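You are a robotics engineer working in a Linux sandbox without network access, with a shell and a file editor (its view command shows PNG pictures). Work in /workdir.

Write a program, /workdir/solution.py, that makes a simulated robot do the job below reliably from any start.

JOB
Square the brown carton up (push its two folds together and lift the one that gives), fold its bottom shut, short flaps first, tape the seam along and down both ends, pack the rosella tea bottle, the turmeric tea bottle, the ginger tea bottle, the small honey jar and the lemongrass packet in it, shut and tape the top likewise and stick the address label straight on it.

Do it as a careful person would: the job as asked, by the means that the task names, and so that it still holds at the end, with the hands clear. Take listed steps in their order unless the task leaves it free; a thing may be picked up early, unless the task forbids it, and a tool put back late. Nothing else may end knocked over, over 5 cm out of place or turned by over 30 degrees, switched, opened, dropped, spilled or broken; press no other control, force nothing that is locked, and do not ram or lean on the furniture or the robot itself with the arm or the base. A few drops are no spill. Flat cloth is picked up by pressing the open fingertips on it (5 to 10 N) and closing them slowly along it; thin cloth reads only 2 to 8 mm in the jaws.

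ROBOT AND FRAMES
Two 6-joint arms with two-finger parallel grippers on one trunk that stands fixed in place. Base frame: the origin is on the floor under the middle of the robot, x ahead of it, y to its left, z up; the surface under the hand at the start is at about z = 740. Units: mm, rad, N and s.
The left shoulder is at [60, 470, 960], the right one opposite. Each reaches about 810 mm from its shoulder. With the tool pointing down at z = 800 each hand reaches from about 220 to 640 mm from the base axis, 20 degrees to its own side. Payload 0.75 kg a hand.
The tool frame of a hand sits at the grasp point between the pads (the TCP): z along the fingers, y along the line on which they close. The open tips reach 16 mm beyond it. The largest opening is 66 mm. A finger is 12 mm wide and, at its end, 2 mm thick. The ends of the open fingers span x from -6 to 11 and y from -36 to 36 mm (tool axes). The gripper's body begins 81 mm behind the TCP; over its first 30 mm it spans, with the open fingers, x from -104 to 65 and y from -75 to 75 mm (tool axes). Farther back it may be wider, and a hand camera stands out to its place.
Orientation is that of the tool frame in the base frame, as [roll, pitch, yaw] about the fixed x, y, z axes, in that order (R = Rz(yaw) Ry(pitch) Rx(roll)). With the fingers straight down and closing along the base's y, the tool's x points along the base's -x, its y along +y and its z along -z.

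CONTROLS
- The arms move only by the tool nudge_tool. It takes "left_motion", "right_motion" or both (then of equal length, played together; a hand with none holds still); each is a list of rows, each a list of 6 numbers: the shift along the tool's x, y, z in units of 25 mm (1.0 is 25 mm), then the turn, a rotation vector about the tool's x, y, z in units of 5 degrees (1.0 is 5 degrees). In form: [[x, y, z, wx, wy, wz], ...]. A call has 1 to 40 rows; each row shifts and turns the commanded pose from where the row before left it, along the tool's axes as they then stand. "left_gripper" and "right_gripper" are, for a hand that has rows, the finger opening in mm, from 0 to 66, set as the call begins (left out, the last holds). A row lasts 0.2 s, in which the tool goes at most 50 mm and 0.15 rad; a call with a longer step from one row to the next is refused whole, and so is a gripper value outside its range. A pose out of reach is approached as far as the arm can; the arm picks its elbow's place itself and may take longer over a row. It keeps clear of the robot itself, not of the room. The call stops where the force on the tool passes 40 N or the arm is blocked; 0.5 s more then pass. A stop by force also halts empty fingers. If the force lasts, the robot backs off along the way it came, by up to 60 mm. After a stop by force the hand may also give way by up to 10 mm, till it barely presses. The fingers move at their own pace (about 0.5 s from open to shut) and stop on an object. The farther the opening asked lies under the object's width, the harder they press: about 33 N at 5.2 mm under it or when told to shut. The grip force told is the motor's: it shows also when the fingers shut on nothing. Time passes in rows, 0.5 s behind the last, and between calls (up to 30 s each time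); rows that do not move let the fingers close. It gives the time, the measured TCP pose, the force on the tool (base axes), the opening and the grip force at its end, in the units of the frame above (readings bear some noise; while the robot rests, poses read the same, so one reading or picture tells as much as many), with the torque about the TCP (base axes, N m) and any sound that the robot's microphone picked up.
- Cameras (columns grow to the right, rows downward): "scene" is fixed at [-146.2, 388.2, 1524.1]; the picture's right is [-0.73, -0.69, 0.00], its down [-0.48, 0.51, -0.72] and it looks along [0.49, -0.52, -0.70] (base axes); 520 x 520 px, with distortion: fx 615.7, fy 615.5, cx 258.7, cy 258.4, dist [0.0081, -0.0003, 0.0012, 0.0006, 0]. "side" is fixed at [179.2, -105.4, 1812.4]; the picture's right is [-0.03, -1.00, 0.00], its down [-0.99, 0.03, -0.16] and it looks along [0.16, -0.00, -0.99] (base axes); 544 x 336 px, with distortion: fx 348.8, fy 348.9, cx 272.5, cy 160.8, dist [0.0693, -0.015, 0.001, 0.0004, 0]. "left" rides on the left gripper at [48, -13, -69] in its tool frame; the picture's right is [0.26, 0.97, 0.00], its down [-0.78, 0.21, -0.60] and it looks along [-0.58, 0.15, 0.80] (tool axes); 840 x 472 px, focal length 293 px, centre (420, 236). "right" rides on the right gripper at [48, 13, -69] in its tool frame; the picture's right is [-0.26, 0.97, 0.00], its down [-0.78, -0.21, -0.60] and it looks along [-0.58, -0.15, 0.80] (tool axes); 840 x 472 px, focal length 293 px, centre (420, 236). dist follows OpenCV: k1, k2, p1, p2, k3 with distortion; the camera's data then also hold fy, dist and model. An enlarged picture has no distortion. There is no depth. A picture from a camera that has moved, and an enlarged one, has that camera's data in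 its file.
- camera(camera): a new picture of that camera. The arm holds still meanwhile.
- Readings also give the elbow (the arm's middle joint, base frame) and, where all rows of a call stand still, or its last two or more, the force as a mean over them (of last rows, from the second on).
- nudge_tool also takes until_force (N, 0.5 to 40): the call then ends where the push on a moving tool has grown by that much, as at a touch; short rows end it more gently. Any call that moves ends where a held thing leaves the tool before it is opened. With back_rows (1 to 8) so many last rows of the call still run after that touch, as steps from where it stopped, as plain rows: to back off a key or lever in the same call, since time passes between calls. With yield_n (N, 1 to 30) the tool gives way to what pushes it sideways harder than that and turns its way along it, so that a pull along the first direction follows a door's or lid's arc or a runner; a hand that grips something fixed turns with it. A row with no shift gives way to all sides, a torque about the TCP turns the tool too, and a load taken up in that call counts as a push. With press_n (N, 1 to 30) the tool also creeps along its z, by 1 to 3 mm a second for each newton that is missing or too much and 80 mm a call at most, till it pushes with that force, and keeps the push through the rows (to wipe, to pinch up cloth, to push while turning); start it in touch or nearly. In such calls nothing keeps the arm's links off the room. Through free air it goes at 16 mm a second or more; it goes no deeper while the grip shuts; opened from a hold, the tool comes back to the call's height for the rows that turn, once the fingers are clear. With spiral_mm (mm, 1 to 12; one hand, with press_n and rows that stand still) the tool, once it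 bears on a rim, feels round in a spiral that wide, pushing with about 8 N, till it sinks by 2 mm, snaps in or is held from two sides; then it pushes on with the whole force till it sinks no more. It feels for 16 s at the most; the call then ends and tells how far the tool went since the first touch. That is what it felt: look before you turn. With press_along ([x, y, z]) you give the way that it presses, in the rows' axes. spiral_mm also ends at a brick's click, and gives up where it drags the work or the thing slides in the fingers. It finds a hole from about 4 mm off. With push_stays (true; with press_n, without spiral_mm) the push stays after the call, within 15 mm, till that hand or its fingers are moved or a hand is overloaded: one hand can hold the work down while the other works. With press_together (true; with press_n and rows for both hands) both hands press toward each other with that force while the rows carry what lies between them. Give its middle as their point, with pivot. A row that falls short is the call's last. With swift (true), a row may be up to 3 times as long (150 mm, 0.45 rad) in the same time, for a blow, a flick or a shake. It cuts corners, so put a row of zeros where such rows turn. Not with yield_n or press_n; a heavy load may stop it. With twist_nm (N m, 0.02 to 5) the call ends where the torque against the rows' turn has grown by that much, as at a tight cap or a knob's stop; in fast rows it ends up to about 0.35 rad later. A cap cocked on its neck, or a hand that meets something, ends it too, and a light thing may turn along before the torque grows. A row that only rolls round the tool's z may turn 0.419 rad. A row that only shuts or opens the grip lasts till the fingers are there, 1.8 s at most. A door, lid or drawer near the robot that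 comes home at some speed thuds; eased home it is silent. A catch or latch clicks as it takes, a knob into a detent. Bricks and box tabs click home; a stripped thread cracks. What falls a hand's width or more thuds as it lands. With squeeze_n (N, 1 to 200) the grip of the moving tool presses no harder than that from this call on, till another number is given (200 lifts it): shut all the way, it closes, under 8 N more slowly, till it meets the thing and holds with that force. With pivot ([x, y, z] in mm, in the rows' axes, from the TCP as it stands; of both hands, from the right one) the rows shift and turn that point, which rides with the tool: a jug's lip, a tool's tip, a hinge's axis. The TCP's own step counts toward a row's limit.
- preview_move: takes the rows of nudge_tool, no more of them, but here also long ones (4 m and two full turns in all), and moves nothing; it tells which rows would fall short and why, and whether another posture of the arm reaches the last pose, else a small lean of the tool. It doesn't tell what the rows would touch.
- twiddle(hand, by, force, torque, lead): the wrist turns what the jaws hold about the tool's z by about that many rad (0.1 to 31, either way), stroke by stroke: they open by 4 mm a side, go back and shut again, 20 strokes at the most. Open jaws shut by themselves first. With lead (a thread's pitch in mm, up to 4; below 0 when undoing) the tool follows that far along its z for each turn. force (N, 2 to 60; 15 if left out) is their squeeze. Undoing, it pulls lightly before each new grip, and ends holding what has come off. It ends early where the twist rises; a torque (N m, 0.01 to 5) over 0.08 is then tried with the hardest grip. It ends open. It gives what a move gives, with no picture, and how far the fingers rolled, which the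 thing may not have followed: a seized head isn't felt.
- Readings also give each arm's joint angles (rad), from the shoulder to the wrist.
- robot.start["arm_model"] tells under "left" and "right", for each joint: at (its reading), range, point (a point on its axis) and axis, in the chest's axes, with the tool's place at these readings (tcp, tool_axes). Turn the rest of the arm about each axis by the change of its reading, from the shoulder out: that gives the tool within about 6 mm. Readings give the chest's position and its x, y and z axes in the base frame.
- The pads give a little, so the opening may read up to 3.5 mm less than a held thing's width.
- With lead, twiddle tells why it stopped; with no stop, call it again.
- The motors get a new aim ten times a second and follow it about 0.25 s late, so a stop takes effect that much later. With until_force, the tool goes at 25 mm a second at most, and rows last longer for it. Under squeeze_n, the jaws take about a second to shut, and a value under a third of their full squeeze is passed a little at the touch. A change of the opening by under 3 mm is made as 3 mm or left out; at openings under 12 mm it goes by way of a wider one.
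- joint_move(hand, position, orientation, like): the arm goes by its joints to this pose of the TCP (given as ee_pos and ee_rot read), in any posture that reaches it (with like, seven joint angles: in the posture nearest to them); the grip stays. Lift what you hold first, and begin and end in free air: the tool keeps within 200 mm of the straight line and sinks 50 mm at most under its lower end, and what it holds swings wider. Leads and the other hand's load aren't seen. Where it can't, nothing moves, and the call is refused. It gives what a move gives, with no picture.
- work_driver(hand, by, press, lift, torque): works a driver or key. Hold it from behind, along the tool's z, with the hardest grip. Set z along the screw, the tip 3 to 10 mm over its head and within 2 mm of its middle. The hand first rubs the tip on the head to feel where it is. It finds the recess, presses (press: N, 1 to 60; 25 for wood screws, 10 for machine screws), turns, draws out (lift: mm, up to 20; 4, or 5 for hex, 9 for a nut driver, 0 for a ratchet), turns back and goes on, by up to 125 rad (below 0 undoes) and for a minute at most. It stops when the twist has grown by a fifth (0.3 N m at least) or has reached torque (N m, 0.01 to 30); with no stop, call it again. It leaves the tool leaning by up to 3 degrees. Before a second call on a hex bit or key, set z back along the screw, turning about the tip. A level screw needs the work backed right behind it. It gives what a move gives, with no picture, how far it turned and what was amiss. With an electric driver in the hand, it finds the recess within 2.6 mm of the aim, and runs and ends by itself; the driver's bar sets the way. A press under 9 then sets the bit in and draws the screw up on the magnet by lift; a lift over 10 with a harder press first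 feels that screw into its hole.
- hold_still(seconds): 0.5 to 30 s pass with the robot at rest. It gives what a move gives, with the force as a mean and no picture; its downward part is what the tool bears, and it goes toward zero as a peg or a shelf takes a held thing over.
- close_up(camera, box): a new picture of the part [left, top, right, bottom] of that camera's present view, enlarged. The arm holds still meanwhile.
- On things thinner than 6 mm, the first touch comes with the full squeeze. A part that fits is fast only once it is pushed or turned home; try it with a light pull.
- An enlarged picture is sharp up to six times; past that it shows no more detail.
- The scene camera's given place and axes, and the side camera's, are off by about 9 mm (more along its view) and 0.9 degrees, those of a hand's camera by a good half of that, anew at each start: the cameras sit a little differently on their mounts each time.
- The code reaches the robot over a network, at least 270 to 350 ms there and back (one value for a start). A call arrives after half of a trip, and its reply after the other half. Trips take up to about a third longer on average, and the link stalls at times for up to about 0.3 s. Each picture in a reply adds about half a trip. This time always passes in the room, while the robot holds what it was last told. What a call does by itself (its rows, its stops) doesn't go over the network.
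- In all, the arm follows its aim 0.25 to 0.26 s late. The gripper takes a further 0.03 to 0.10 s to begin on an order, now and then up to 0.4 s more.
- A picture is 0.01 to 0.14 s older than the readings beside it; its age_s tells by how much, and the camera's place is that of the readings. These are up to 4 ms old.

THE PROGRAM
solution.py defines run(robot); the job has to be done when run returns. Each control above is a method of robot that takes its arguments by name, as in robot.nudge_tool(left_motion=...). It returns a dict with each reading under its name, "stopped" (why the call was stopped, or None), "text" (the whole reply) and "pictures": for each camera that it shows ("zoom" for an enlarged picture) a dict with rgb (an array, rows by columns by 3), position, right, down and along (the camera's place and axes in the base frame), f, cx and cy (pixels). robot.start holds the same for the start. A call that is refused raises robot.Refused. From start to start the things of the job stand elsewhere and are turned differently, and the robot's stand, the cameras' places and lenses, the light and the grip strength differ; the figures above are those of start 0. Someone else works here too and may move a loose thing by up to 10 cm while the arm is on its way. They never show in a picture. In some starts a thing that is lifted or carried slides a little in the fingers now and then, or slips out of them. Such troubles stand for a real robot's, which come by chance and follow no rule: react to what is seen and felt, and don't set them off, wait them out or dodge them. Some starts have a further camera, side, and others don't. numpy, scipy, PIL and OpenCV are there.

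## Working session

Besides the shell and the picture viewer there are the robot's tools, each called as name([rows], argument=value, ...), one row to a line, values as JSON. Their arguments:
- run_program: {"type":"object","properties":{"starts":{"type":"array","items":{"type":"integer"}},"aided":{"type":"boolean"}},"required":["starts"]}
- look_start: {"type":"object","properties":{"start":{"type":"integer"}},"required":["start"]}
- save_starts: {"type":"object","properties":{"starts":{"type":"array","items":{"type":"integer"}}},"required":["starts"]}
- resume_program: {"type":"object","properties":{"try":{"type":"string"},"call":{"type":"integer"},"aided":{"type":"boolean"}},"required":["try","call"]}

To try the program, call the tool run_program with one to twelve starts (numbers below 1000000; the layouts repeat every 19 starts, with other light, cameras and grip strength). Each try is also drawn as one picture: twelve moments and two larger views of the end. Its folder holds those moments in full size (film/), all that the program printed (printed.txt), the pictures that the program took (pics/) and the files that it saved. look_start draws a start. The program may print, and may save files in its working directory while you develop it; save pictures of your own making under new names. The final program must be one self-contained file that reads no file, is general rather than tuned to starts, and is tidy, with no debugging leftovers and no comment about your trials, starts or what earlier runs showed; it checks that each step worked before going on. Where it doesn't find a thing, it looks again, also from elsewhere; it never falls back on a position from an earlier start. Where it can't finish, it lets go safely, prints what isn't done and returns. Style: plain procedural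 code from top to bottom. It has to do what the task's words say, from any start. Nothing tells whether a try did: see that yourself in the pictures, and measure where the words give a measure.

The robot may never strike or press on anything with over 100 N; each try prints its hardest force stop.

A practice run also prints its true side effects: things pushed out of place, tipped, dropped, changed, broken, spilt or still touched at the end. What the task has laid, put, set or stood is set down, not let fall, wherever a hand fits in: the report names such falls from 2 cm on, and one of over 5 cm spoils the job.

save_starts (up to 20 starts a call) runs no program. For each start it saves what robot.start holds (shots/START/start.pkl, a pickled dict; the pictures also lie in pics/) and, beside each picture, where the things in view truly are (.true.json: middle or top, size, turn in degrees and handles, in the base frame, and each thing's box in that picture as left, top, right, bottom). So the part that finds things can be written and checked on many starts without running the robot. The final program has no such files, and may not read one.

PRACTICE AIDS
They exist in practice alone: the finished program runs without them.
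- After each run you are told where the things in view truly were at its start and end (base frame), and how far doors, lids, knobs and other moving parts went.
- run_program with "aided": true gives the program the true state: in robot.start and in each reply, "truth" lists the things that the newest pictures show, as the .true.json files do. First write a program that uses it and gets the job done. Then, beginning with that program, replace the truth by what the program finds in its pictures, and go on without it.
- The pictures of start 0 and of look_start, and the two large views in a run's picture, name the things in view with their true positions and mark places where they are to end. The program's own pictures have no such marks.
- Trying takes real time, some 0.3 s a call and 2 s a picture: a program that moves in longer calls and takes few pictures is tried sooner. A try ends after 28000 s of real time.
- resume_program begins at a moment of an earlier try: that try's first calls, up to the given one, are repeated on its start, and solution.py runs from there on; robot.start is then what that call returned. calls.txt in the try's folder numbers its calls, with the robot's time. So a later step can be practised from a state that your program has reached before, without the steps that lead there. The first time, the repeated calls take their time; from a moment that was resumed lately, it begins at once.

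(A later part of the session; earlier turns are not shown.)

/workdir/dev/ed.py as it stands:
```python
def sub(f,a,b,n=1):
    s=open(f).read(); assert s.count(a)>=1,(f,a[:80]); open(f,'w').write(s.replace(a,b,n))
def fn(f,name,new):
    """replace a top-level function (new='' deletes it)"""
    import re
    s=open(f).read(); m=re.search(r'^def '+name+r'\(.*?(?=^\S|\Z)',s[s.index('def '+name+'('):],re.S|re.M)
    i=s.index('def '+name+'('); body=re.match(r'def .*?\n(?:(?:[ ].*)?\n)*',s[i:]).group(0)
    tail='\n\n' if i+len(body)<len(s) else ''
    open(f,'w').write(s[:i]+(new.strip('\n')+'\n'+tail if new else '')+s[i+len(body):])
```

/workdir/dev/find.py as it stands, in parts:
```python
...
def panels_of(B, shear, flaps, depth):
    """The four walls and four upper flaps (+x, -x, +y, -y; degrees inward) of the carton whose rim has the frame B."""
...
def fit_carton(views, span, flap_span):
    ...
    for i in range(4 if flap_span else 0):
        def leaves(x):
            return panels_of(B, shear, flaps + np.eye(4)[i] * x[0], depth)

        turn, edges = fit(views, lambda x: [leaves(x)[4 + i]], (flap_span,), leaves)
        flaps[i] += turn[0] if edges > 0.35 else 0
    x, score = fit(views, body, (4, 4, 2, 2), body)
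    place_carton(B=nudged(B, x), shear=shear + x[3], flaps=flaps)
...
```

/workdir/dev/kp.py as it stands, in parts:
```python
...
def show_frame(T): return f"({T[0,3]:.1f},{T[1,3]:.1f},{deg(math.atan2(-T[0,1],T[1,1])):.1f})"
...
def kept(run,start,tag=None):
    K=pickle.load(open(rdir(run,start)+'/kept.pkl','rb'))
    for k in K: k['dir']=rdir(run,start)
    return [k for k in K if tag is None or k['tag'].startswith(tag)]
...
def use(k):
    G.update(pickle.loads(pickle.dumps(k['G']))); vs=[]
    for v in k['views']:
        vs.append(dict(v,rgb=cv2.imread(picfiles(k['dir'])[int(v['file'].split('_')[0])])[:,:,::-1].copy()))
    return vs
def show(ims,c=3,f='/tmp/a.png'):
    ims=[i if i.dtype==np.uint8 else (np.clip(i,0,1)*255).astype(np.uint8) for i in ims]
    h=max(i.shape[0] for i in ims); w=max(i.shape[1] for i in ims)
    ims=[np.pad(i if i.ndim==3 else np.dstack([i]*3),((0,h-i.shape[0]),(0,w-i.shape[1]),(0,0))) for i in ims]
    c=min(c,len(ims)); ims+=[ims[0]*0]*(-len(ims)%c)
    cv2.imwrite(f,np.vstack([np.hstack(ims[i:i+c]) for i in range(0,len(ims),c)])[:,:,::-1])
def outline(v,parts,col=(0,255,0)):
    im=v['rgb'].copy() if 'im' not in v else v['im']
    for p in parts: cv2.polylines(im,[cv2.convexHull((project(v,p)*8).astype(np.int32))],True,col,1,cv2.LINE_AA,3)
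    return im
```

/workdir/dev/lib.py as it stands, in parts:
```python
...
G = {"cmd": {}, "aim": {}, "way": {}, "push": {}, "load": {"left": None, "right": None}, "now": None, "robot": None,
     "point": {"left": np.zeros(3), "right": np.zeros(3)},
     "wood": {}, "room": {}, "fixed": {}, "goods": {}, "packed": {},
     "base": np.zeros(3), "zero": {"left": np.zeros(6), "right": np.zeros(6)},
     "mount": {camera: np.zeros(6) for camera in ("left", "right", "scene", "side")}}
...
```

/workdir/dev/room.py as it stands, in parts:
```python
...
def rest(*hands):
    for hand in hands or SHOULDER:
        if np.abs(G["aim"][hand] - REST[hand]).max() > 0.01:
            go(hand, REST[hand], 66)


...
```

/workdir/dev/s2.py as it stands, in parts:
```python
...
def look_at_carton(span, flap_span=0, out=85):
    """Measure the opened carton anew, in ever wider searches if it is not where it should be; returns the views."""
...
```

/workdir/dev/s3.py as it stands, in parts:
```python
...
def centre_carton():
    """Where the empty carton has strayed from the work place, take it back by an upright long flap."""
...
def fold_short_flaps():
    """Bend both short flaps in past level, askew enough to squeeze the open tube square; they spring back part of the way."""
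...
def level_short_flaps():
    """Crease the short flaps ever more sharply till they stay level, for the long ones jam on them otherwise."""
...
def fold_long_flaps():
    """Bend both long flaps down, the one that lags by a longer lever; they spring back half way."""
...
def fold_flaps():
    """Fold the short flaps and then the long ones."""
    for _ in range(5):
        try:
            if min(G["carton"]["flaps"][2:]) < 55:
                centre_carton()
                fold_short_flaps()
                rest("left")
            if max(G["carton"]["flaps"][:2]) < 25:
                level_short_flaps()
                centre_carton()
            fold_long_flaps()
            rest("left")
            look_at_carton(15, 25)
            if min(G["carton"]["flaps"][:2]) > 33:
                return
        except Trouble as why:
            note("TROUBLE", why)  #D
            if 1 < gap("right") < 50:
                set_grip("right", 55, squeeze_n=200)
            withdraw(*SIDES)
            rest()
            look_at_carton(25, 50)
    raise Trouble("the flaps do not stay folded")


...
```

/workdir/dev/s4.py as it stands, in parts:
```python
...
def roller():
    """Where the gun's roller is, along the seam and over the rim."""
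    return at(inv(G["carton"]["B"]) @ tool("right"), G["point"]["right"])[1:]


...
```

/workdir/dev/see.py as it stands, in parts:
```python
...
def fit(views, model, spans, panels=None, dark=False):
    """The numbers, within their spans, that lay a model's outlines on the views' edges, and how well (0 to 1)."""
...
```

```bash
cd /workdir/dev; cat > tf.py <<'EOF'
#!/usr/bin/env python3
exec(open('/workdir/dev/kp.py').read())
run=int(sys.argv[1])
for s in map(int,sys.argv[2:]):
    for k in kept(run,s,'carton'):
        if list(k['G']['carton']['flaps'][:2])!=[47,47]: continue
        out=[]
        for span in (25,50):
            v=use(k); views_from_above=lambda *a:v
            try: look_at_carton(15,span)
            except Trouble: out.append('T')
            out.append(str(np.round(G['carton']['flaps']).astype(int))+show_frame(G['carton']['B']))
        print(s,k['n'],*out,[round(t['now']) for n,t in k['truth'].items() if 'flap' in n and t.get('now') is not None and ('bottom' if k['G']['carton']['depth']>200 else 'top') in n],flush=True)
EOF
chmod +x tf.py; (./tf.py 80 1 6 7 9 &  ./tf.py 80 11 12 18; wait); ./lg 080 6 4 4 -v "^ C=" | cut -c1-170 | head -90
```

```text
11 349 [47 49 95 96](359.9,-166.7,64.2) [47 49 95 96](359.8,-166.6,64.1) [94, 46, 47, 94]
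1 294 [47 47 94 99](375.1,-152.4,66.8) [47 46 93 99](375.4,-152.4,66.9) [94, 46, 47, 98]
1 1008 [49 48 92 92](357.0,-153.7,65.8) [49 48 92 91](356.6,-153.7,66.0) [87, 46, 46, 87]
11 937 [50 47 93 93](346.9,-153.4,63.4) [50 47 93 93](346.8,-153.6,63.6) [87, 43, 87, 46]
12 305 [47 48 89 88](360.1,-160.7,66.5) [47 47 89 88](359.9,-160.5,66.5) [90, 47, 47, 92]
6 339 [47 48 95 94](359.6,-158.7,63.2) [47 47 95 95](359.4,-158.4,63.4) [94, 46, 46, 94]
7 328 [48 48 98 93](381.3,-165.6,68.1) [48 47 98 93](381.3,-165.6,68.1) [98, 47, 48, 96]
12 1017 [50 47 97 88](367.0,-140.1,60.8) [49 47 97 91](366.9,-140.3,60.8) [88, 44, 47, 92]
18 442 [47 50 90 90](403.0,-87.3,64.7) [47 50 51 90](403.1,-87.1,64.5) [94, 2, 45, 95]
## 080_start6
== 4 taping the bottom 339 661
handle 0.95 [-5.9 1.1]
gun gripped #346 t=677 |r [324 -597 764] e=[-1 -1 1] F=[1 -1 5] g=21.6
gauge [-3.5 -1.8 -9.7 -0.2] 0.48
 gun off: centre [-3.3 0.1 9.9] roller [-4.4 -2.2 1.]
hold #361 t=711 |l [325 -141 964] e=[0 -2 2] F=[1 -1 24] g=65.6
 C=[322 -226 881] -26.6/90 bb=90 fb=90 lb=94 lw=87 rb=94 rw=87
gauge [-3. 3. -9.7 0.3] 0.6
 gun off: centre [-1.3 0.5 3.8] roller [-2.2 -1.8 3.2]
roll #366 [-124 -51 -24] [0 0] fk [-3 -128 -52] true [-3 -128 -53] g 21.6
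roll #367 [-124 -51 -24] [8 0] fk [2 -107 -47] rip true [-1 -129 -65] g 23.6
roll #368 [-124 -29 -24] [8 0] fk [3 -102 -24] true [-6 -128 -44] g 23.8
roll #369 [-124 -29 -24] [9.5 0.] fk [4 -102 -22] true [-6 -130 -43] g 24.0
roll #370 [-124 -29 -24] [11. 0.] fk [7 -96 -21] true [-8 -128 -43] g 24.6
TROUBLE the tape gun does not follow the carton
gauge [-6.7 6.8 -1.6 0.6] 0.61
 gun off: centre [-0.2 0.2 2.1] roller [-0.9 -1.6 1.4]
gun turned by 0
gun 0.85 0.65 (376,-564,13)
carton 0.57 #401 (360,-157,63) shear -4 flaps [54 54 94 95] | off [-0.7 0.1 0.5] yaw 0.7 th 87 [53.3, 53.3, 93.6, 93.8]
taped [0.29, 0.0, 0.0]
handle 0.95 [-5.8 1.3]
gun gripped #408 t=805 |r [323 -595 763] e=[0 -1 0] F=[1 -1 6] g=21.6
gauge [1.3 5.4 3.7 0.3] 0.59
 gun off: centre [-1.2 0.1 -0.] roller [-1.8 -1.6 0.8]
hold #422 t=837 |l [326 -141 964] e=[1 -3 2] F=[3 -11 29] g=65.6
 C=[321 -223 881] -27.6/90 bb=90 fb=90 lb=94 lw=87 rb=94 rw=87
gauge [0.3 0.2 1. -0.1] 0.59
 gun off: centre [-0.7 0.5 0.9] roller [-1.5 -1.6 1.6]
roll #427 [-124 -51 -24] [0 0] fk [-4 -127 -52] true [-2 -128 -53] g 21.6
roll #428 [-124 -51 -24] [8 0] fk [4 -107 -47] rip true [4 -129 -63] g 23.6
roll #429 [-124 -29 -24] [8 0] fk [3 -105 -24] true [4 -129 -42] g 23.8
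roll #430 [-124 -29 -24] [9.5 0.] fk [5 -98 -21] true [5 -130 -44] g 24.4
roll #431 [-124 -29 -24] [11. 0.] fk [6 -97 -21] true [4 -130 -44] g 24.4
TROUBLE the tape gun does not follow the carton
gauge [4.7 4.8 0.9 0.5] 0.62
 gun off: centre [-1.2 0.6 0.1] roller [-1.9 -1.2 1.9]
gun turned by 0
gun 0.85 0.65 (371,-566,12)
carton 0.56 #462 (360,-155,62) shear -4 flaps [54 54 94 93] | off [-0.6 0. 0.5] yaw 0.9 th 87 [53.3, 53.3, 93.6, 93.8]
taped [0.38, 0.0, 0.0]
handle 0.94 [-5.9 1.2]
gun gripped #469 t=931 |r [318 -596 763] e=[0 -2 0] F=[0 -1 4] g=21.6
gauge [6.4 8.4 4.7 0.1] 0.63
 gun off: centre [-0.6 0.7 0.5] roller [-1.1 -0.9 -0.4]
hold #483 t=964 |l [326 -137 964] e=[1 -3 2] F=[0 -2 26] g=65.6
 C=[320 -220 881] -28.6/90 bb=90 fb=90 lb=94 lw=87 rb=94 rw=87
gauge [-0.2 0.9 -0.7 0.4] 0.6
 gun off: centre [0.4 0.5 0.8] roller [0.1 -0.3 1.]
roll #488 [-124 -51 -21] [0 0] fk [-2 -127 -52] true [-3 -127 -51] g 21.6
roll #489 [-124 -51 -21] [8 0] fk [3 -106 -48] rip true [4 -128 -61] g 23.6
roll #490 [-124 -29 -21] [8 0] fk [3 -105 -25] rip true [5 -128 -39] g 23.4
roll #491 [-124 -7 -21] [8 0] fk [3 -103 -1] rip true [4 -129 -16] g 23.6
roll #492 [-118 34 0] [0 0] fk [-1 -118 34] true [18 -120 31] g 21.6
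gauge [5.4 3.2 2.3 0.6] 0.61
 gun off: centre [0.3 0.8 0.2] roller [-0.3 -1. -0.5]
roll #496 [-101 13 0] [0 0] fk [-1 -101 14] true [1 -101 14] g 21.6
roll #497 [-101 14 0] [1 -8] fk [-3 -99 13] true [-5 -99 13] g 21.6
roll #498 [-101 13 0] [1 -8] fk [-3 -98 13] rip true [-2 -97 12] g 21.6
roll #499 [-80 13 0] [1 -8] fk [-2 -80 13] rip true [-2 -79 12] g 21.6
roll #500 [-48 13 0] [1 -8] fk [-2 -48 12] rip true [-3 -47 12] g 21.6
hold #505 t=1005 |l [396 -103 966] e=[2 3 2] F=[7 -9 13] g=0.0
 C=[320 -220 881] -28.6/90 bb=90 fb=90 lb=94 lw=87 rb=94 rw=87
roll #506 [-10 12 0] [1 -8] fk [-3 -9 12] rip true [-2 -7 12] g 21.6
roll #507 [30 12 0] [1 -8] fk [-1 30 12] rip true [-3 33 13] g 21.6
roll #508 [70 12 0] [1 -8] fk [-3 71 12] rip true [-4 73 13] g 21.6
roll #509 [100 12 0] [1 -8] fk [-3 102 12] rip true [-5 105 12] g 21.6
roll #510 [116 12 0] [1 -8] fk [-4 113 9] true [-7 116 9] g 21.6
roll #512 [138 18 60] [0 0] fk [-4 140 16] true [-6 142 14] g 21.6
gauge [-1.1 0.8 0. 0.4] 0.65
 gun off: centre [1.2 2.4 1.6] roller [1.9 4.6 1.5]
roll #516 [140 0 60] [0 0] fk [-4 140 -2] true [-1 144 -4] g 21.6
roll #517 [124 -15 60] [0 0] fk [-3 125 -17] true [0 129 -19] g 21.6
roll #518 [124 -15 60] [-8 0] fk [-4 108 -11] rip true [-8 126 -31] g 23.2
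roll #519 [124 -33 60] [-8 0] fk [-3 107 -25] rip true [-11 127 -47] g 23.2
roll #520 [124 -53 60] [-8 0] fk [-4 107 -45] true [-11 126 -65] g 23.2
roll #521 [124 -53 60] [-9.5 0.] fk [-3 106 -46] true [-11 126 -67] g 23.2
roll #522 [124 -53 60] [-11. 0.] fk [-3 106 -46] true [-11 126 -67] g 23.2
roll #523 [124 -53 48] [-6.5 0.] fk [-4 102 -48] true [-11 126 -65] g 23.2
roll #524 [124 -53 40] [-6.5 0.] fk [-3 104 -45] true [-9 129 -59] g 23.2
roll #525 [124 -53 33] [-6.5 0.] fk [0 109 -45] true [-10 137 -56] g 23.2
roll #526 [124 -53 26] [-6.5 0.] fk [2 114 -44] true [-10 143 -51] g 23.2
TROUBLE the blade does not cut the tape
gauge [3. 1.3 1. -2.5] 0.62
 gun off: centre [-0.5 1.2 1.1] roller [-0.6 0.9 1.5]
gun turned by 0
gun 0.85 0.65 (371,-566,12)
carton 0.44 #557 (359,-155,62) shear -4 flaps [91 55 90 90] | off [-1.2 -0.1 0.5] yaw 0.9 th 88 [90.4, 90.3, 93.5, 93.8]
taped [1.0, 1.0, 1.0]
```

```bash
cd /workdir/dev; cat s4.py
```

```text
NOSE, ROLLER, HANDLE = np.array([153.5, -17, -29]), np.array([141.5, -50.5, 0]), np.array([-58, -17, -6])
SWIVEL = 40
GUN_STAND = pose([375, -490, TABLE + 29], Rz(rad(12)))


def on_gun(K, rise=0, turn=math.pi):
    """The hand's pose on the gun that lay in frame K and is raised about its nose; at first it swivels in the jaws."""
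    return K @ pose(NOSE + Ry(rad(rise)) @ (G["handle"] - NOSE), Ry(rad(max(0, rise - SWIVEL))) @ down(turn))


def over_seam(B, y, z, pitch, x=0):
    """The hand's pose that brings the gun's roller to a point of the rim's frame."""
    return B @ pose([x, y, z], Rx(-rad(pitch)) @ np.column_stack([-Z, -Y, -X])) @ pose(-ROLLER) @ G["in gun"]


def bear_gun(D):
    """Note the hand's pose in the frame of the gun that it carries."""
    G["in gun"], G["handle"] = D, np.array([D[0, 3], *HANDLE[1:]])
    G["point"]["right"], G["load"]["right"] = at(inv(D), ROLLER), (4.5, at(inv(D), [20, 0, 0]))


def holds_gun():
    return 17 < gap("right") < 30


def slide_path(K, goal, turn):
    return [on_gun(blend(K, goal, t), 2, turn) for t in np.linspace(0, 1, 9)]


def hoist_path():
    """From the reared gun to the gun that hangs beside the carton, the long way round, which unwinds the wrist."""
    B = G["carton"]["B"]
    first, last = raised(on_gun(GUN_STAND, 64), 30), over_seam(B, -175, 0, 0, -260)
    turn = math.pi + heading_of(B) - heading_of(GUN_STAND)
    return [pose(blend(first, last, t)[:3, 3], Rz(turn * t) @ on_gun(GUN_STAND, 64 + 26 * t)[:3, :3]) for t in np.linspace(0, 1, 9)]


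def look_for_gun():
    rest("right")
    G["gun"] = sought(find_gun, "tape gun", [picture("right")] + views_of(G["gun"][:3, 3], 280, ()))


def grip_gun(turn):
    """Close on the lying gun's handle after a last look at it."""
    K = G["gun"]
    go("right", raised(on_gun(K, 0, turn), 75), 60)
    offset = settle("right", raised(on_gun(K, 0, turn), 45), (1, 1, 0), 1.5)
    view, points = picture("right"), grid(*(K[:2, 3:] + [-220, 220]), TABLE + 36, 2)
    score, seen = places(chart([view], "blue", points), points, [((-88, -17), (64, 10), 0)], [heading_of(K)])[0]
    note("handle", round(score, 2), at(inv(K), seen[:3, 3])[:2]); keep("hover", [view])  #D
    if score < 0.3 or (np.abs(at(inv(K), seen[:3, 3])[:2]) > [22, 9]).any():
        raise Trouble("the tape gun is not where it was")
    mv("right", shifted(on_gun(K, 0, turn), offset), step=6)
    rel("right", [0, 0, 0], grip=0, rest=5, squeeze_n=200)
    st("gun gripped", ["right"])  #D
    if not holds_gun():
        raise Trouble("the tape gun is not in the jaws")


def leave_gun():
    G["load"]["right"], G["point"]["right"], G["handle"] = None, np.zeros(3), HANDLE
    set_grip("right", 60)
    withdraw("right")


def gauge_gun():
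    """Measure how the gun hangs in the jaws."""
    K = tool("right") @ inv(G["in gun"])
    views = views_of(K[:3, 3], 200, ["right"])
    keep("gauge", views)  #D

    def hanging(x):
        return K @ pose(G["handle"] + [x[1], 0, x[2]], Ry(rad(x[0])) @ Rz(rad(x[3]))) @ pose(-G["handle"])

    for spans in ((10, 10, 6, 4), (20, 25, 8, 6)):
        x, score = fit(views, lambda x: [at(hanging(x), part) for part in GUN], spans, dark=True)
        note("gauge", x, round(score, 2)); audit_gun(hanging(x))  #D
        if holds_gun() and score > 0.37:
            return bear_gun(inv(hanging(x)) @ tool("right"))
    raise Trouble("the tape gun does not hang right in the jaws")


def take_gun():
    """Slide the gun to where the arm can swing it, rear it up and lift it."""
    G["handle"], home = HANDLE, G.setdefault("gun home", G["gun"])
    if np.linalg.norm((home - G["gun"])[:3, 3]) > 35:
        G["gun home"] = G["gun"]
    if room_for("right", slide_path(G["gun"], GUN_STAND, math.pi), 22, []) < 0:
        grip_gun(0)
        mv("right", slide_path(G["gun"], GUN_STAND, 0) + [on_gun(GUN_STAND, 0, 0)], step=8, turn=0.05)
        leave_gun()
        G["gun"] = GUN_STAND
    grip_gun(math.pi)
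    mv("right", slide_path(G["gun"], GUN_STAND, math.pi), step=8, turn=0.05)
    mv("right", [on_gun(GUN_STAND, rise) for rise in (10, 20, 30, 40, 50, 62)], step=12)
    if not holds_gun():
        raise Trouble("the tape gun slipped from the jaws")
    bear_gun(pose(HANDLE, Ry(-rad(SWIVEL)) @ down(math.pi)))
    del G["room"]["gun"]
    mv("right", hoist_path(), step=18)


def put_gun_back():
    """Stand the gun on its nose, lay it down and slide it to where it lay."""
    home = G["gun home"]
    mv("right", hoist_path()[::-1], step=18)
    mv("right", on_gun(GUN_STAND, 62), step=5)
    G["load"]["right"], G["point"]["right"] = None, np.zeros(3)
    mv("right", [on_gun(GUN_STAND, rise) for rise in (50, 40, 30, 20, 10, 2)], step=10)
    for share in np.linspace(0, 1, 11):
        end = pose(home[:3, 3], blend(home, GUN_STAND, share)[:3, :3])
        if room_for("right", slide_path(GUN_STAND, end, math.pi), 22, []) > 0:
            mv("right", slide_path(GUN_STAND, end, math.pi) + [on_gun(end)], step=8, turn=0.05)
            note("gun turned by", round(deg(turn_between(home, end))))  #D
            break
    G["gun"] = end


def astride(z):
    """The left hand, open, with a fingertip on each long flap."""
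    T = G["carton"]["B"] @ tip_at([0, 30, z], down(rad(-102), rad(50)))
    return leant(T, T[:3, 1])


def beside_seam(z):
    return leant(G["carton"]["B"] @ tip_at([52, -10, z], down(rad(-160), rad(42))))


def hold_shut(hand_at, opening, heights):
    """Press the left hand's fingertips down on the long flaps."""
    for z, push in heights:
        mv("left", hand_at(z), push=[0, 0, -push], grip=opening, step=10 if z > 25 else 5, rest=2 * (z < 5))
    st("hold", ["left"]); cs()  #D
    if not -9 < (tool("left") - hand_at(0))[2, 3] < 14:
        raise Trouble("the flaps are not held shut")


def roller():
    """Where the gun's roller is, along the seam and over the rim."""
    return at(inv(G["carton"]["B"]) @ tool("right"), G["point"]["right"])[1:]


def roll(stations, push=(0, 0), step=5, **options):
    """Roll the gun through stations (y, z, pitch) while the left hand holds the carton against it; returns what was heard."""
    B = G["carton"]["B"]
    pushes = {"right": B[:3, :3] @ [0, *push], "left": B[:3, :3] @ [0, max(0, -0.6 * push[0]), -15]}
    move(G["aim"]["left"], [over_seam(B, *s) for s in stations], step, push=pushes, **options)
    heard = str(G["now"].get("heard"))
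    audit_roller(stations[-1], push, heard)  #D
    if not holds_gun() or np.abs(roller() - stations[-1][:2]).max() > 27:
        raise Trouble("the tape gun does not follow the carton")
    return heard


def tape_end(side, heights, pitch):
    """Roll the gun along an end wall through these heights, and press harder where the tape is not heard to unwind."""
    roll([(135 * side, heights[0], pitch), (124 * side, heights[0], pitch)], step=4)
    push = 8
    for z in heights:
        while "rip" not in roll([(124 * side, z, pitch)], (-push * side, 0), rest=2) and push < 11:
            push += 1.5


def tape_top(stations):
    """Roll along the seam; downward the arm is stiff, so the aim follows the height at which the roller is found."""
    for y in stations:
        if roller()[1] < -2:
            raise Trouble("the tape gun is not on the flaps")
        roll([(y, roller()[1], 0)], (1, -8), rest=1)


def first_pitch():
    """How far the gun's nose can be turned toward the far end before the hand nears the board or the end of its reach."""
    B, butt = G["carton"]["B"], carried(inv(G["in gun"]), np.array([[-143, -17, 0, 20.0]]))
    for pitch in (-24, -21, -18, -15):
        if room_for("right", [over_seam(B, -138, z, pitch) for z in (-51, 8)], 22, G["room"]["board"], butt) > 12:
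            return pitch
    return -12


def lay_tape():
    """One strip up the far end, along the seam and down the near end, where the blade cuts it."""
    B, pitch = G["carton"]["B"], first_pitch()
    go("left", astride(80), 66)
    hold_shut(astride, 66, ((60, 0), (40, 2), (20, 8), (4, 13), (2, 16)))
    mv("right", [over_seam(B, -152, -30, -5, -110), over_seam(B, -146, -51, pitch + 5)], step=18)
    gauge_gun()
    tape_end(-1, (-51, -29, -7), pitch)
    roll([(-130, -5, pitch), (-132, 8, pitch), (-128, 22, pitch / 2), (-118, 34, 0)], step=4)
    gauge_gun()
    roll([(-105, 28, 0), (-101, 13, 0)], step=3)
    tape_top((-101, -101, -80, -48))
    rel("left", [0, 0, 0], rest=2)
    rel("left", [0, 20, 35], step=10)
    hold_shut(beside_seam, 0, ((30, 0), (2, 0), (2, 12)))
    tape_top((-10, 30, 70, 100, 116))
    roll([(130, 24, 5), (138, 18, 60)], turn=0.06)
    gauge_gun()
    roll([(140, 0, 60)])
    tape_end(1, (-15, -33, -53), 60)
    for pitch in (48, 40, 33, 26):
        if "snap" in roll([(124, -53, pitch)], (-6.5, 0), turn=0.03):
            return
    raise Trouble("the blade does not cut the tape")


def leave_seam():
    """Take the gun off the carton, from wherever it is, and then the left hand."""
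    B, (y, z) = G["carton"]["B"], roller()
    pitch = deg(math.atan2(*-(inv(B) @ G["aim"]["right"] @ inv(G["in gun"]))[1:3, 0]))
    out = y + 30 * np.sign(y) * (z < 5)
    if np.abs(G["aim"]["right"] - hoist_path()[-1]).max() > 1:
        mv("right", over_seam(B, out, z + 8, pitch), step=6)
        mv("right", [over_seam(B, out, 40, max(0, min(pitch, 30))), over_seam(B, min(out, -60), 50, 0, -220), hoist_path()[-1]], step=18)
    rel("left", [0, 0, 0], rest=2)
    rel("left", [0, 30, 60], step=10)
    rest("left")


def tape_shares(views):
    """On how much of the seam and of both ends tape is seen, by its colour against the card beside it."""
    B, slope, xs = G["carton"]["B"], math.tan(rad(G["carton"]["shear"])), (-50, -12, 12, 50)
    faces = [(Z, [[(x, y, 3) for x in xs] for y in range(-100, 101, 10)])]
    faces += [(side * Y, [[(x, side * 113.5 + x * slope, z) for x in xs] for z in (-14, -22, -30, -38)]) for side in (-1, 1)]
    shares = []
    for normal, cells in faces:
        points, seen = at(B, cells), False
        for view in views:
            if unit(view["T"][:3, 3] - points.mean((0, 1))) @ B[:3, :3] @ normal > 0.2:
                c = sampled(view, cv2.blur(tint(view), (3, 3)), points)[..., 1:]
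                tape, card = c[:, 1:3], c[:, [0, 3]]
                seen = seen | ((tape - card < [-0.08, -0.12]).all(-1) & (np.abs(card + [0.05, 0]) < [0.12, 0.22]).all(-1))
        shares.append(np.mean(np.atleast_2d(seen).any(1)))
    note("taped", np.round(shares, 2).tolist())  #D
    return shares


def tape_seam():
    """Tape the folded flaps, put the gun back and see that the tape lies as it should."""
    for _ in range(5):
        try:
            take_gun()
            try:
                gauge_gun()
                lay_tape()
            except Trouble as why:
                note("TROUBLE", why)  #D
            leave_seam()
            if holds_gun():
                gauge_gun()
                put_gun_back()
        except Trouble as why:
            note("TROUBLE", why)  #D
            if holds_gun() and tool("right")[2, 3] > TABLE + 60:
                put_gun_back()
        leave_gun()
        look_for_gun()
        place_carton(flaps=[70, 70, 90, 90])
        views = look_at_carton(15, 30, out=160)
        if min(tape_shares(views)) > 0.9:
            return place_carton(flaps=[90, 90, 90, 90])
    raise Trouble("the tape does not hold")
```

```bash
cd /workdir/dev; python3 - <<'EOF'
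from ed import *
sub('s4.py','np.abs(roller() - stations[-1][:2]).max() > 27:','np.abs(roller() - stations[-1][:2]).max() > max(27, 3.4 * abs(push[0])):')
exec(open('kp.py').read())
k=[k for k in kept(80,18,'carton') if k['n']==442][0]
v=use(k); views_from_above=lambda *a:v
look_at_carton(15,50)
c=dict(G['carton'])
for i in (0,1):
    out=[]
    for a in range(-10,91,10):
        fl=np.array(c['flaps']); fl[i]=a
        leaves=lambda x: panels_of(c['B'],c['shear'],fl+np.eye(4)[i]*x[0],c['depth'])
        t,e=fit(v,lambda x:[leaves(x)[4+i]],(5,),leaves); out.append(f"{a+t[0]:.0f}:{e:.2f}")
    print(out)
show([outline(w,panels_of(**c)) for w in v[:2]],2)
EOF
grep -h -E "^fold (75|90) " ../runs/080_start{1,11,12,6,7,9}/log.txt | cut -d'#' -f1 | tr '\n' ';'
```

```text
['-12:0.44', '5:0.41', '14:0.38', '21:0.40', '27:0.43', '46:0.61', '46:0.61', '67:0.47', '67:0.47', '82:0.44', '82:0.44']
['-4:0.53', '-2:0.52', '9:0.47', '14:0.41', '29:0.38', '47:0.39', '48:0.40', '53:0.38', '74:0.32', '84:0.33', '84:0.33']
fold 75 behind [3. 1.] ;fold 90 behind [-5. -3.] ;fold 75 behind [1. 2.] ;fold 90 behind [4. 5.] ;fold 75 behind [-1. -2.] ;fold 90 behind [-4. -3.] ;fold 75 behind [-3.  0.] ;fold 90 behind [-1. -0.] ;fold 75 behind [-3. -2.] ;fold 90 behind [-5. -2.] ;fold 75 behind [-1.  1.] ;fold 90 behind [3. 3.] ;fold 75 behind [-0. -3.] ;fold 90 behind [-4. -1.] ;fold 75 behind [-5.  3.] ;fold 90 behind [-2.  1.] ;fold 75 behind [-1. -1.] ;fold 90 behind [-4. -2.] ;fold 75 behind [1. 0.] ;fold 90 behind [6. 6.] ;fold 75 behind [-1. -2.] ;fold 90 behind [-5. -2.] ;fold 75 behind [ 0. -1.] ;fold 90 behind [1. 1.] ;fold 75 behind [2. 2.] ;fold 90 behind [-1. -2.] ;fold 75 behind [-1.  1.] ;fold 90 behind [4. 5.] ;fold 75 behind [-1.  0.] ;fold 90 behind [-2. -2.] ;fold 75 behind [-0.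 -1.] ;fold 90 behind [7. 5.] ;
```

View /tmp/a.png

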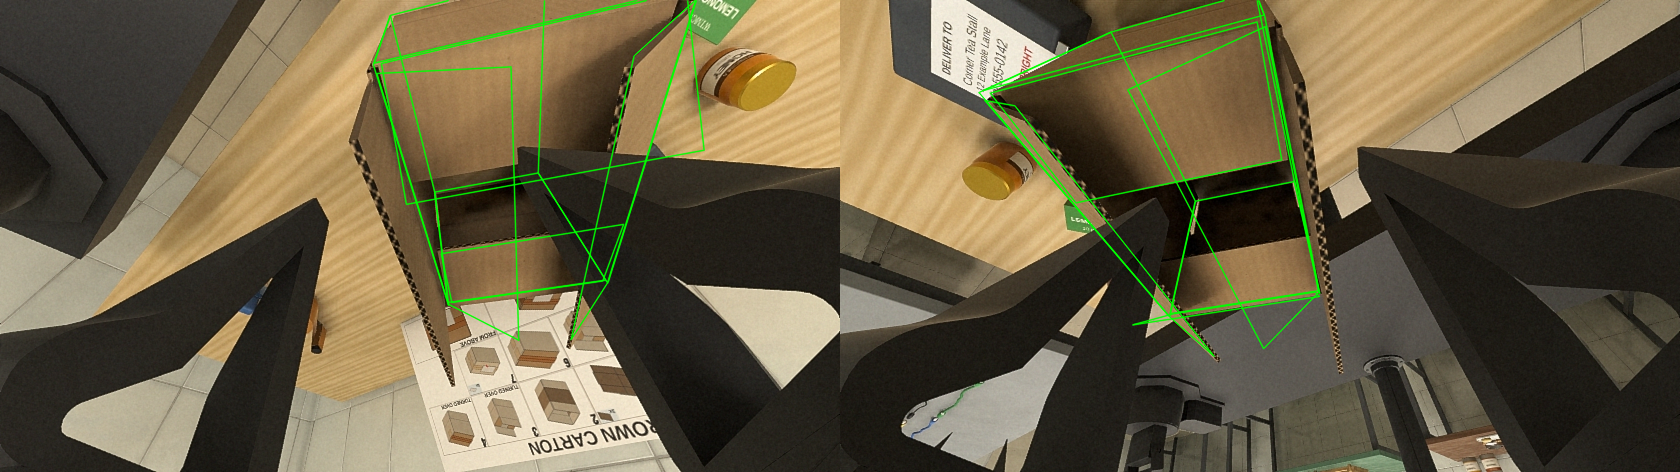

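```bash
cd /workdir/dev; python3 - <<'EOF'
from ed import *
sub('find.py','''        def leaves(x):
            return panels_of(B, shear, flaps + np.eye(4)[i] * x[0], depth)

        turn, edges = fit(views, lambda x: [leaves(x)[4 + i]], (flap_span,), leaves)
        flaps[i] += turn[0] if edges > 0.35 else 0
''','''        turns = [(0.35, 0)]
        for start in (0, -45, 45) if flap_span > 30 else (0,):
            def leaves(x):
                return panels_of(B, shear, flaps + np.eye(4)[i] * (start + x[0]), depth)

            turn, edges = fit(views, lambda x: [leaves(x)[4 + i]], (flap_span if flap_span <= 30 else 22,), leaves)
            turns.append((edges - 0.04 * (start != 0), start + turn[0]))
        flaps[i] += max(turns)[1]
''')
sub('s3.py','''            if min(G["carton"]["flaps"][2:]) < 55:
                centre_carton()
                fold_short_flaps()
                rest("left")
            if max(G["carton"]["flaps"][:2]) < 25:
                level_short_flaps()
                centre_carton()
            fold_long_flaps()
            rest("left")
            look_at_carton(15, 25)
''','''            if max(G["carton"]["flaps"][:2]) < 25:
                if min(G["carton"]["flaps"][2:]) < 55:
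                    centre_carton()
                    fold_short_flaps()
                    rest("left")
                level_short_flaps()
            centre_carton()
            fold_long_flaps()
            rest("left")
            look_at_carton(15, 60)
''')
sub('s3.py','look_at_carton(25, 50)','look_at_carton(25, 60)')
EOF
(./tf.py 80 1 6 7 9 &  ./tf.py 80 11 12 18; wait); sed -n '1,/^def let_go/p' s6.py
```

```text
11 349 [47 49 95 96](359.9,-166.7,64.2) [47 49 95 96](359.9,-166.9,64.1) [94, 46, 47, 94]
1 294 [47 47 94 99](375.1,-152.4,66.8) [47 47 94 99](375.1,-152.5,66.9) [94, 46, 47, 98]
11 937 [50 47 93 93](346.9,-153.4,63.4) [50 47 93 93](346.9,-153.4,63.4) [87, 43, 87, 46]
1 1008 [49 48 92 92](357.0,-153.7,65.8) [49 48 92 91](357.0,-153.7,65.8) [87, 46, 46, 87]
6 339 [47 48 95 94](359.6,-158.7,63.2) [47 48 95 95](359.6,-158.7,63.2) [94, 46, 46, 94]
12 305 [47 48 89 88](360.1,-160.7,66.5) [47 48 89 90](360.0,-160.7,66.5) [90, 47, 47, 92]
7 328 [48 48 98 93](381.3,-165.6,68.1) [48 47 97 93](381.2,-164.9,67.9) [98, 47, 48, 96]
12 1017 [50 47 97 88](367.0,-140.1,60.8) [49 47 96 90](366.9,-141.3,59.8) [88, 44, 47, 92]
18 442 [47 50 90 90](403.0,-87.3,64.7) [47 -2 91 89](401.8,-89.0,63.8) [94, 2, 45, 95]


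HANGING = ((-95, -19, 19, 95), (-69, 1.5, 32, 90), (95, 66, 43, -6))
LYING = ((-95, 95), (-95, 95), (0, 0))


def on_label(L, x, z, slope, askew, side):
    """The left hand, its jaws one over the other, with the fingertips at a point of a label's frame."""
    return L @ tip_at([x, 0, z], Ry(rad(slope)) @ Rz(rad(askew)) @ axes(X, side * Y), (2, 0, 15))


def label_place():
    """The frame of the label as it is to lie: along the seam, in the middle of a long flap."""
    return G["carton"]["B"] @ pose([-35, 0, 2.5], Rz(-math.pi / 2))


def peel_path(L, *hold):
    return [on_label(L, x - 43, z, *hold) for x, z in ((-30, 80), (-30, 0), (0, 0), (-5, 8), (-15, 25), (-35, 55), (-60, 90), (-60, 190))]


def laying_path(L, *hold):
    """The held end swings down about the free end, which sticks first; then the fingers slip off it."""
    arc = [(57 - math.sqrt(99.5 ** 2 - min(z, 62) ** 2), z) for z in (125, 78, 60, 45, 30, 18, 10)]
    return [on_label(L, x, z, 22, *hold) for x, z in arc + [(-41.8 - back, 12) for back in (10, 20, 35, 60)]]


def label_plan():
    """The slope, the angle askew and the camera's side with which the left hand has the most room for the label."""
    solids, best = obstacles("table", "label"), (-2000, None)
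    for askew in (0, -15, 15, -30, 30):
        for side in (1, -1):
            room = room_for("left", laying_path(label_place(), askew, side), 0, solids) + 12
            for slope in (20, 30, 40):
                free = min(12, room, room_for("left", peel_path(G["label"], slope, askew, side), 24, solids) + 8)
                best = max(best, (free - abs(askew) / 15 - slope / 10, (slope, askew, side)), key=lambda b: b[0])
    note("label plan", round(best[0], 1), best[1])  #D
    return best[1]


def take_label(*hold):
    """Pinch the label's free end and peel it off its feeder."""
    path = peel_path(G["label"], *hold)
    go("left", path[0], 24)
    mv("left", raised(path[1], 10), step=15)
    offset = settle("left", path[1])
    mv("left", shifted(path[2], offset), step=4)
    rel("left", [0, 0, 0], grip=0, rest=5, squeeze_n=200)
    st("label gripped", ["left"]); keep("label gripped", [picture("left")])  #D
    mv("left", [shifted(T, offset) for T in path[3:-1]], step=4)
    mv("left", path[-1], step=12)


def press_label(L, x):
    """Press the label down across its width with the right hand's open fingertips."""
    R = down(math.pi, rad(25))
    mv("right", [L @ tip_at([at(inv(L), G["aim"]["right"][:3, 3])[0], 0, 14], R), L @ tip_at([x, 0, 14], R)], step=8)
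    mv("right", L @ tip_at([x, 0, 1], R), step=4)
    mv("right", L @ tip_at([x, 0, 0], R), push=[0, 0, -8], rest=3)
    st(f"press {x}"); spy(); audit_label(L)  #D


def label_offset(views, shape):
    """How the label is shifted and turned from its place, or None if it is not seen there.

    Its shape is given by lengths along it, with how far ahead and how high each lies."""
    flat = grid((-95, 95), (-75, 75), 0, 1.5)
    ahead, height = (np.interp(flat[..., 0], shape[0], values) for values in shape[1:])
    white = chart(views, "white", at(label_place(), np.dstack([ahead, flat[..., 1], height])))
    score, T = places(white, flat, [((0, 0), (57, 38), 0)], np.radians(np.arange(-25, 26)))[0]
    note("label seen", round(score, 2), T[:2, 3], round(deg(heading_of(T))))  #D
    return raised(T, -TABLE) if score > 0.4 else None


def bring_label(*hold):
    """Hold the label over its place; returns the path that lays it straight, or None if the jaws are empty."""
    L = label_place()
    path = laying_path(L, *hold)
    mv("left", between("left", G["aim"]["left"], path[0], 20), step=15)
    offset = settle("left", path[1])
    views = views_from_above((-1,), 135)
    keep("hanging label", views); audit_label(L)  #D
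    T = label_offset(views, HANGING)
    if T is None:
        return None
    straight = laying_path(L @ inv(shifted(T, -X * T[0, 3])), *hold)
    if (abs(T[1, 3]) > 4 or abs(heading_of(T)) > rad(2.5)) and room_for("left", straight, 0, obstacles("table", "label")) > -20:
        path = straight
    return [shifted(P, offset) for P in path]


def lay_label(path):
    L = label_place()
    mv("left", path[1:7], step=4)
    go("right", L @ tip_at([45, 0, 50], down(math.pi, rad(25))), 44)
    press_label(L, 38)
    press_label(L, 0)
    set_grip("left", 12)
    mv("left", path[7:], step=3)
    rel("left", [-20, 60, 70])
    press_label(L, -38)
    rel("right", [0, 0, 0], rest=2)
    rel("right", [0, 0, 60], step=10)


def stick_label():
    for _ in range(4):
        rest()
        G["label"] = sought(find_label, "label", views_of(G["label"][:3, 3], 200))
        hold = label_plan()
        try:
            take_label(*hold)
        except Trouble as why:
            note("TROUBLE", why)  #D
            set_grip("left", 24)
            withdraw("left")
            continue
        path = bring_label(*hold[1:])
        if path:
            break
    else:
        raise Trouble("the label does not come off its feeder")
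    lay_label(path)
    rest("left")
    views = look_at_carton(10)
    keep("labelled", views); audit_label(label_place())  #D
    rest()
    T = label_offset(views, LYING)
    if T is None or abs(heading_of(T)) > rad(8):
        raise Trouble("the label does not lie straight on the carton")


def let_go():
```

```bash
cd /workdir/dev; ./build.sh e0.py; (./dry2.py 3 17 9 10 > /tmp/d1.txt 2>&1 & ./dry2.py 7 15 18 6 > /tmp/d2.txt 2>&1; wait); cat /tmp/d1.txt /tmp/d2.txt | grep -E "##|TROUB|FAIL|CRASH|DRY|END|Error" | cut -c1-300; python3 -m pyflakes ../solution.py 2>&1 | head; mkdir -p bak81; cp lib.py cam.py cal.py see.py room.py find.py s[0-9].py bak81/
```

```text
## 3 cpu 29
END 753 1858
## 17 cpu 25
END 775 1913
## 9 cpu 24
END 778 1909
## 10 cpu 28
END 797 1958
## 7 cpu 32
END 774 1919
## 15 cpu 29
END 813 1995
## 18 cpu 26
END 778 1910
## 6 cpu 26
END 780 1904
python3.13: No module named pyflakes
```

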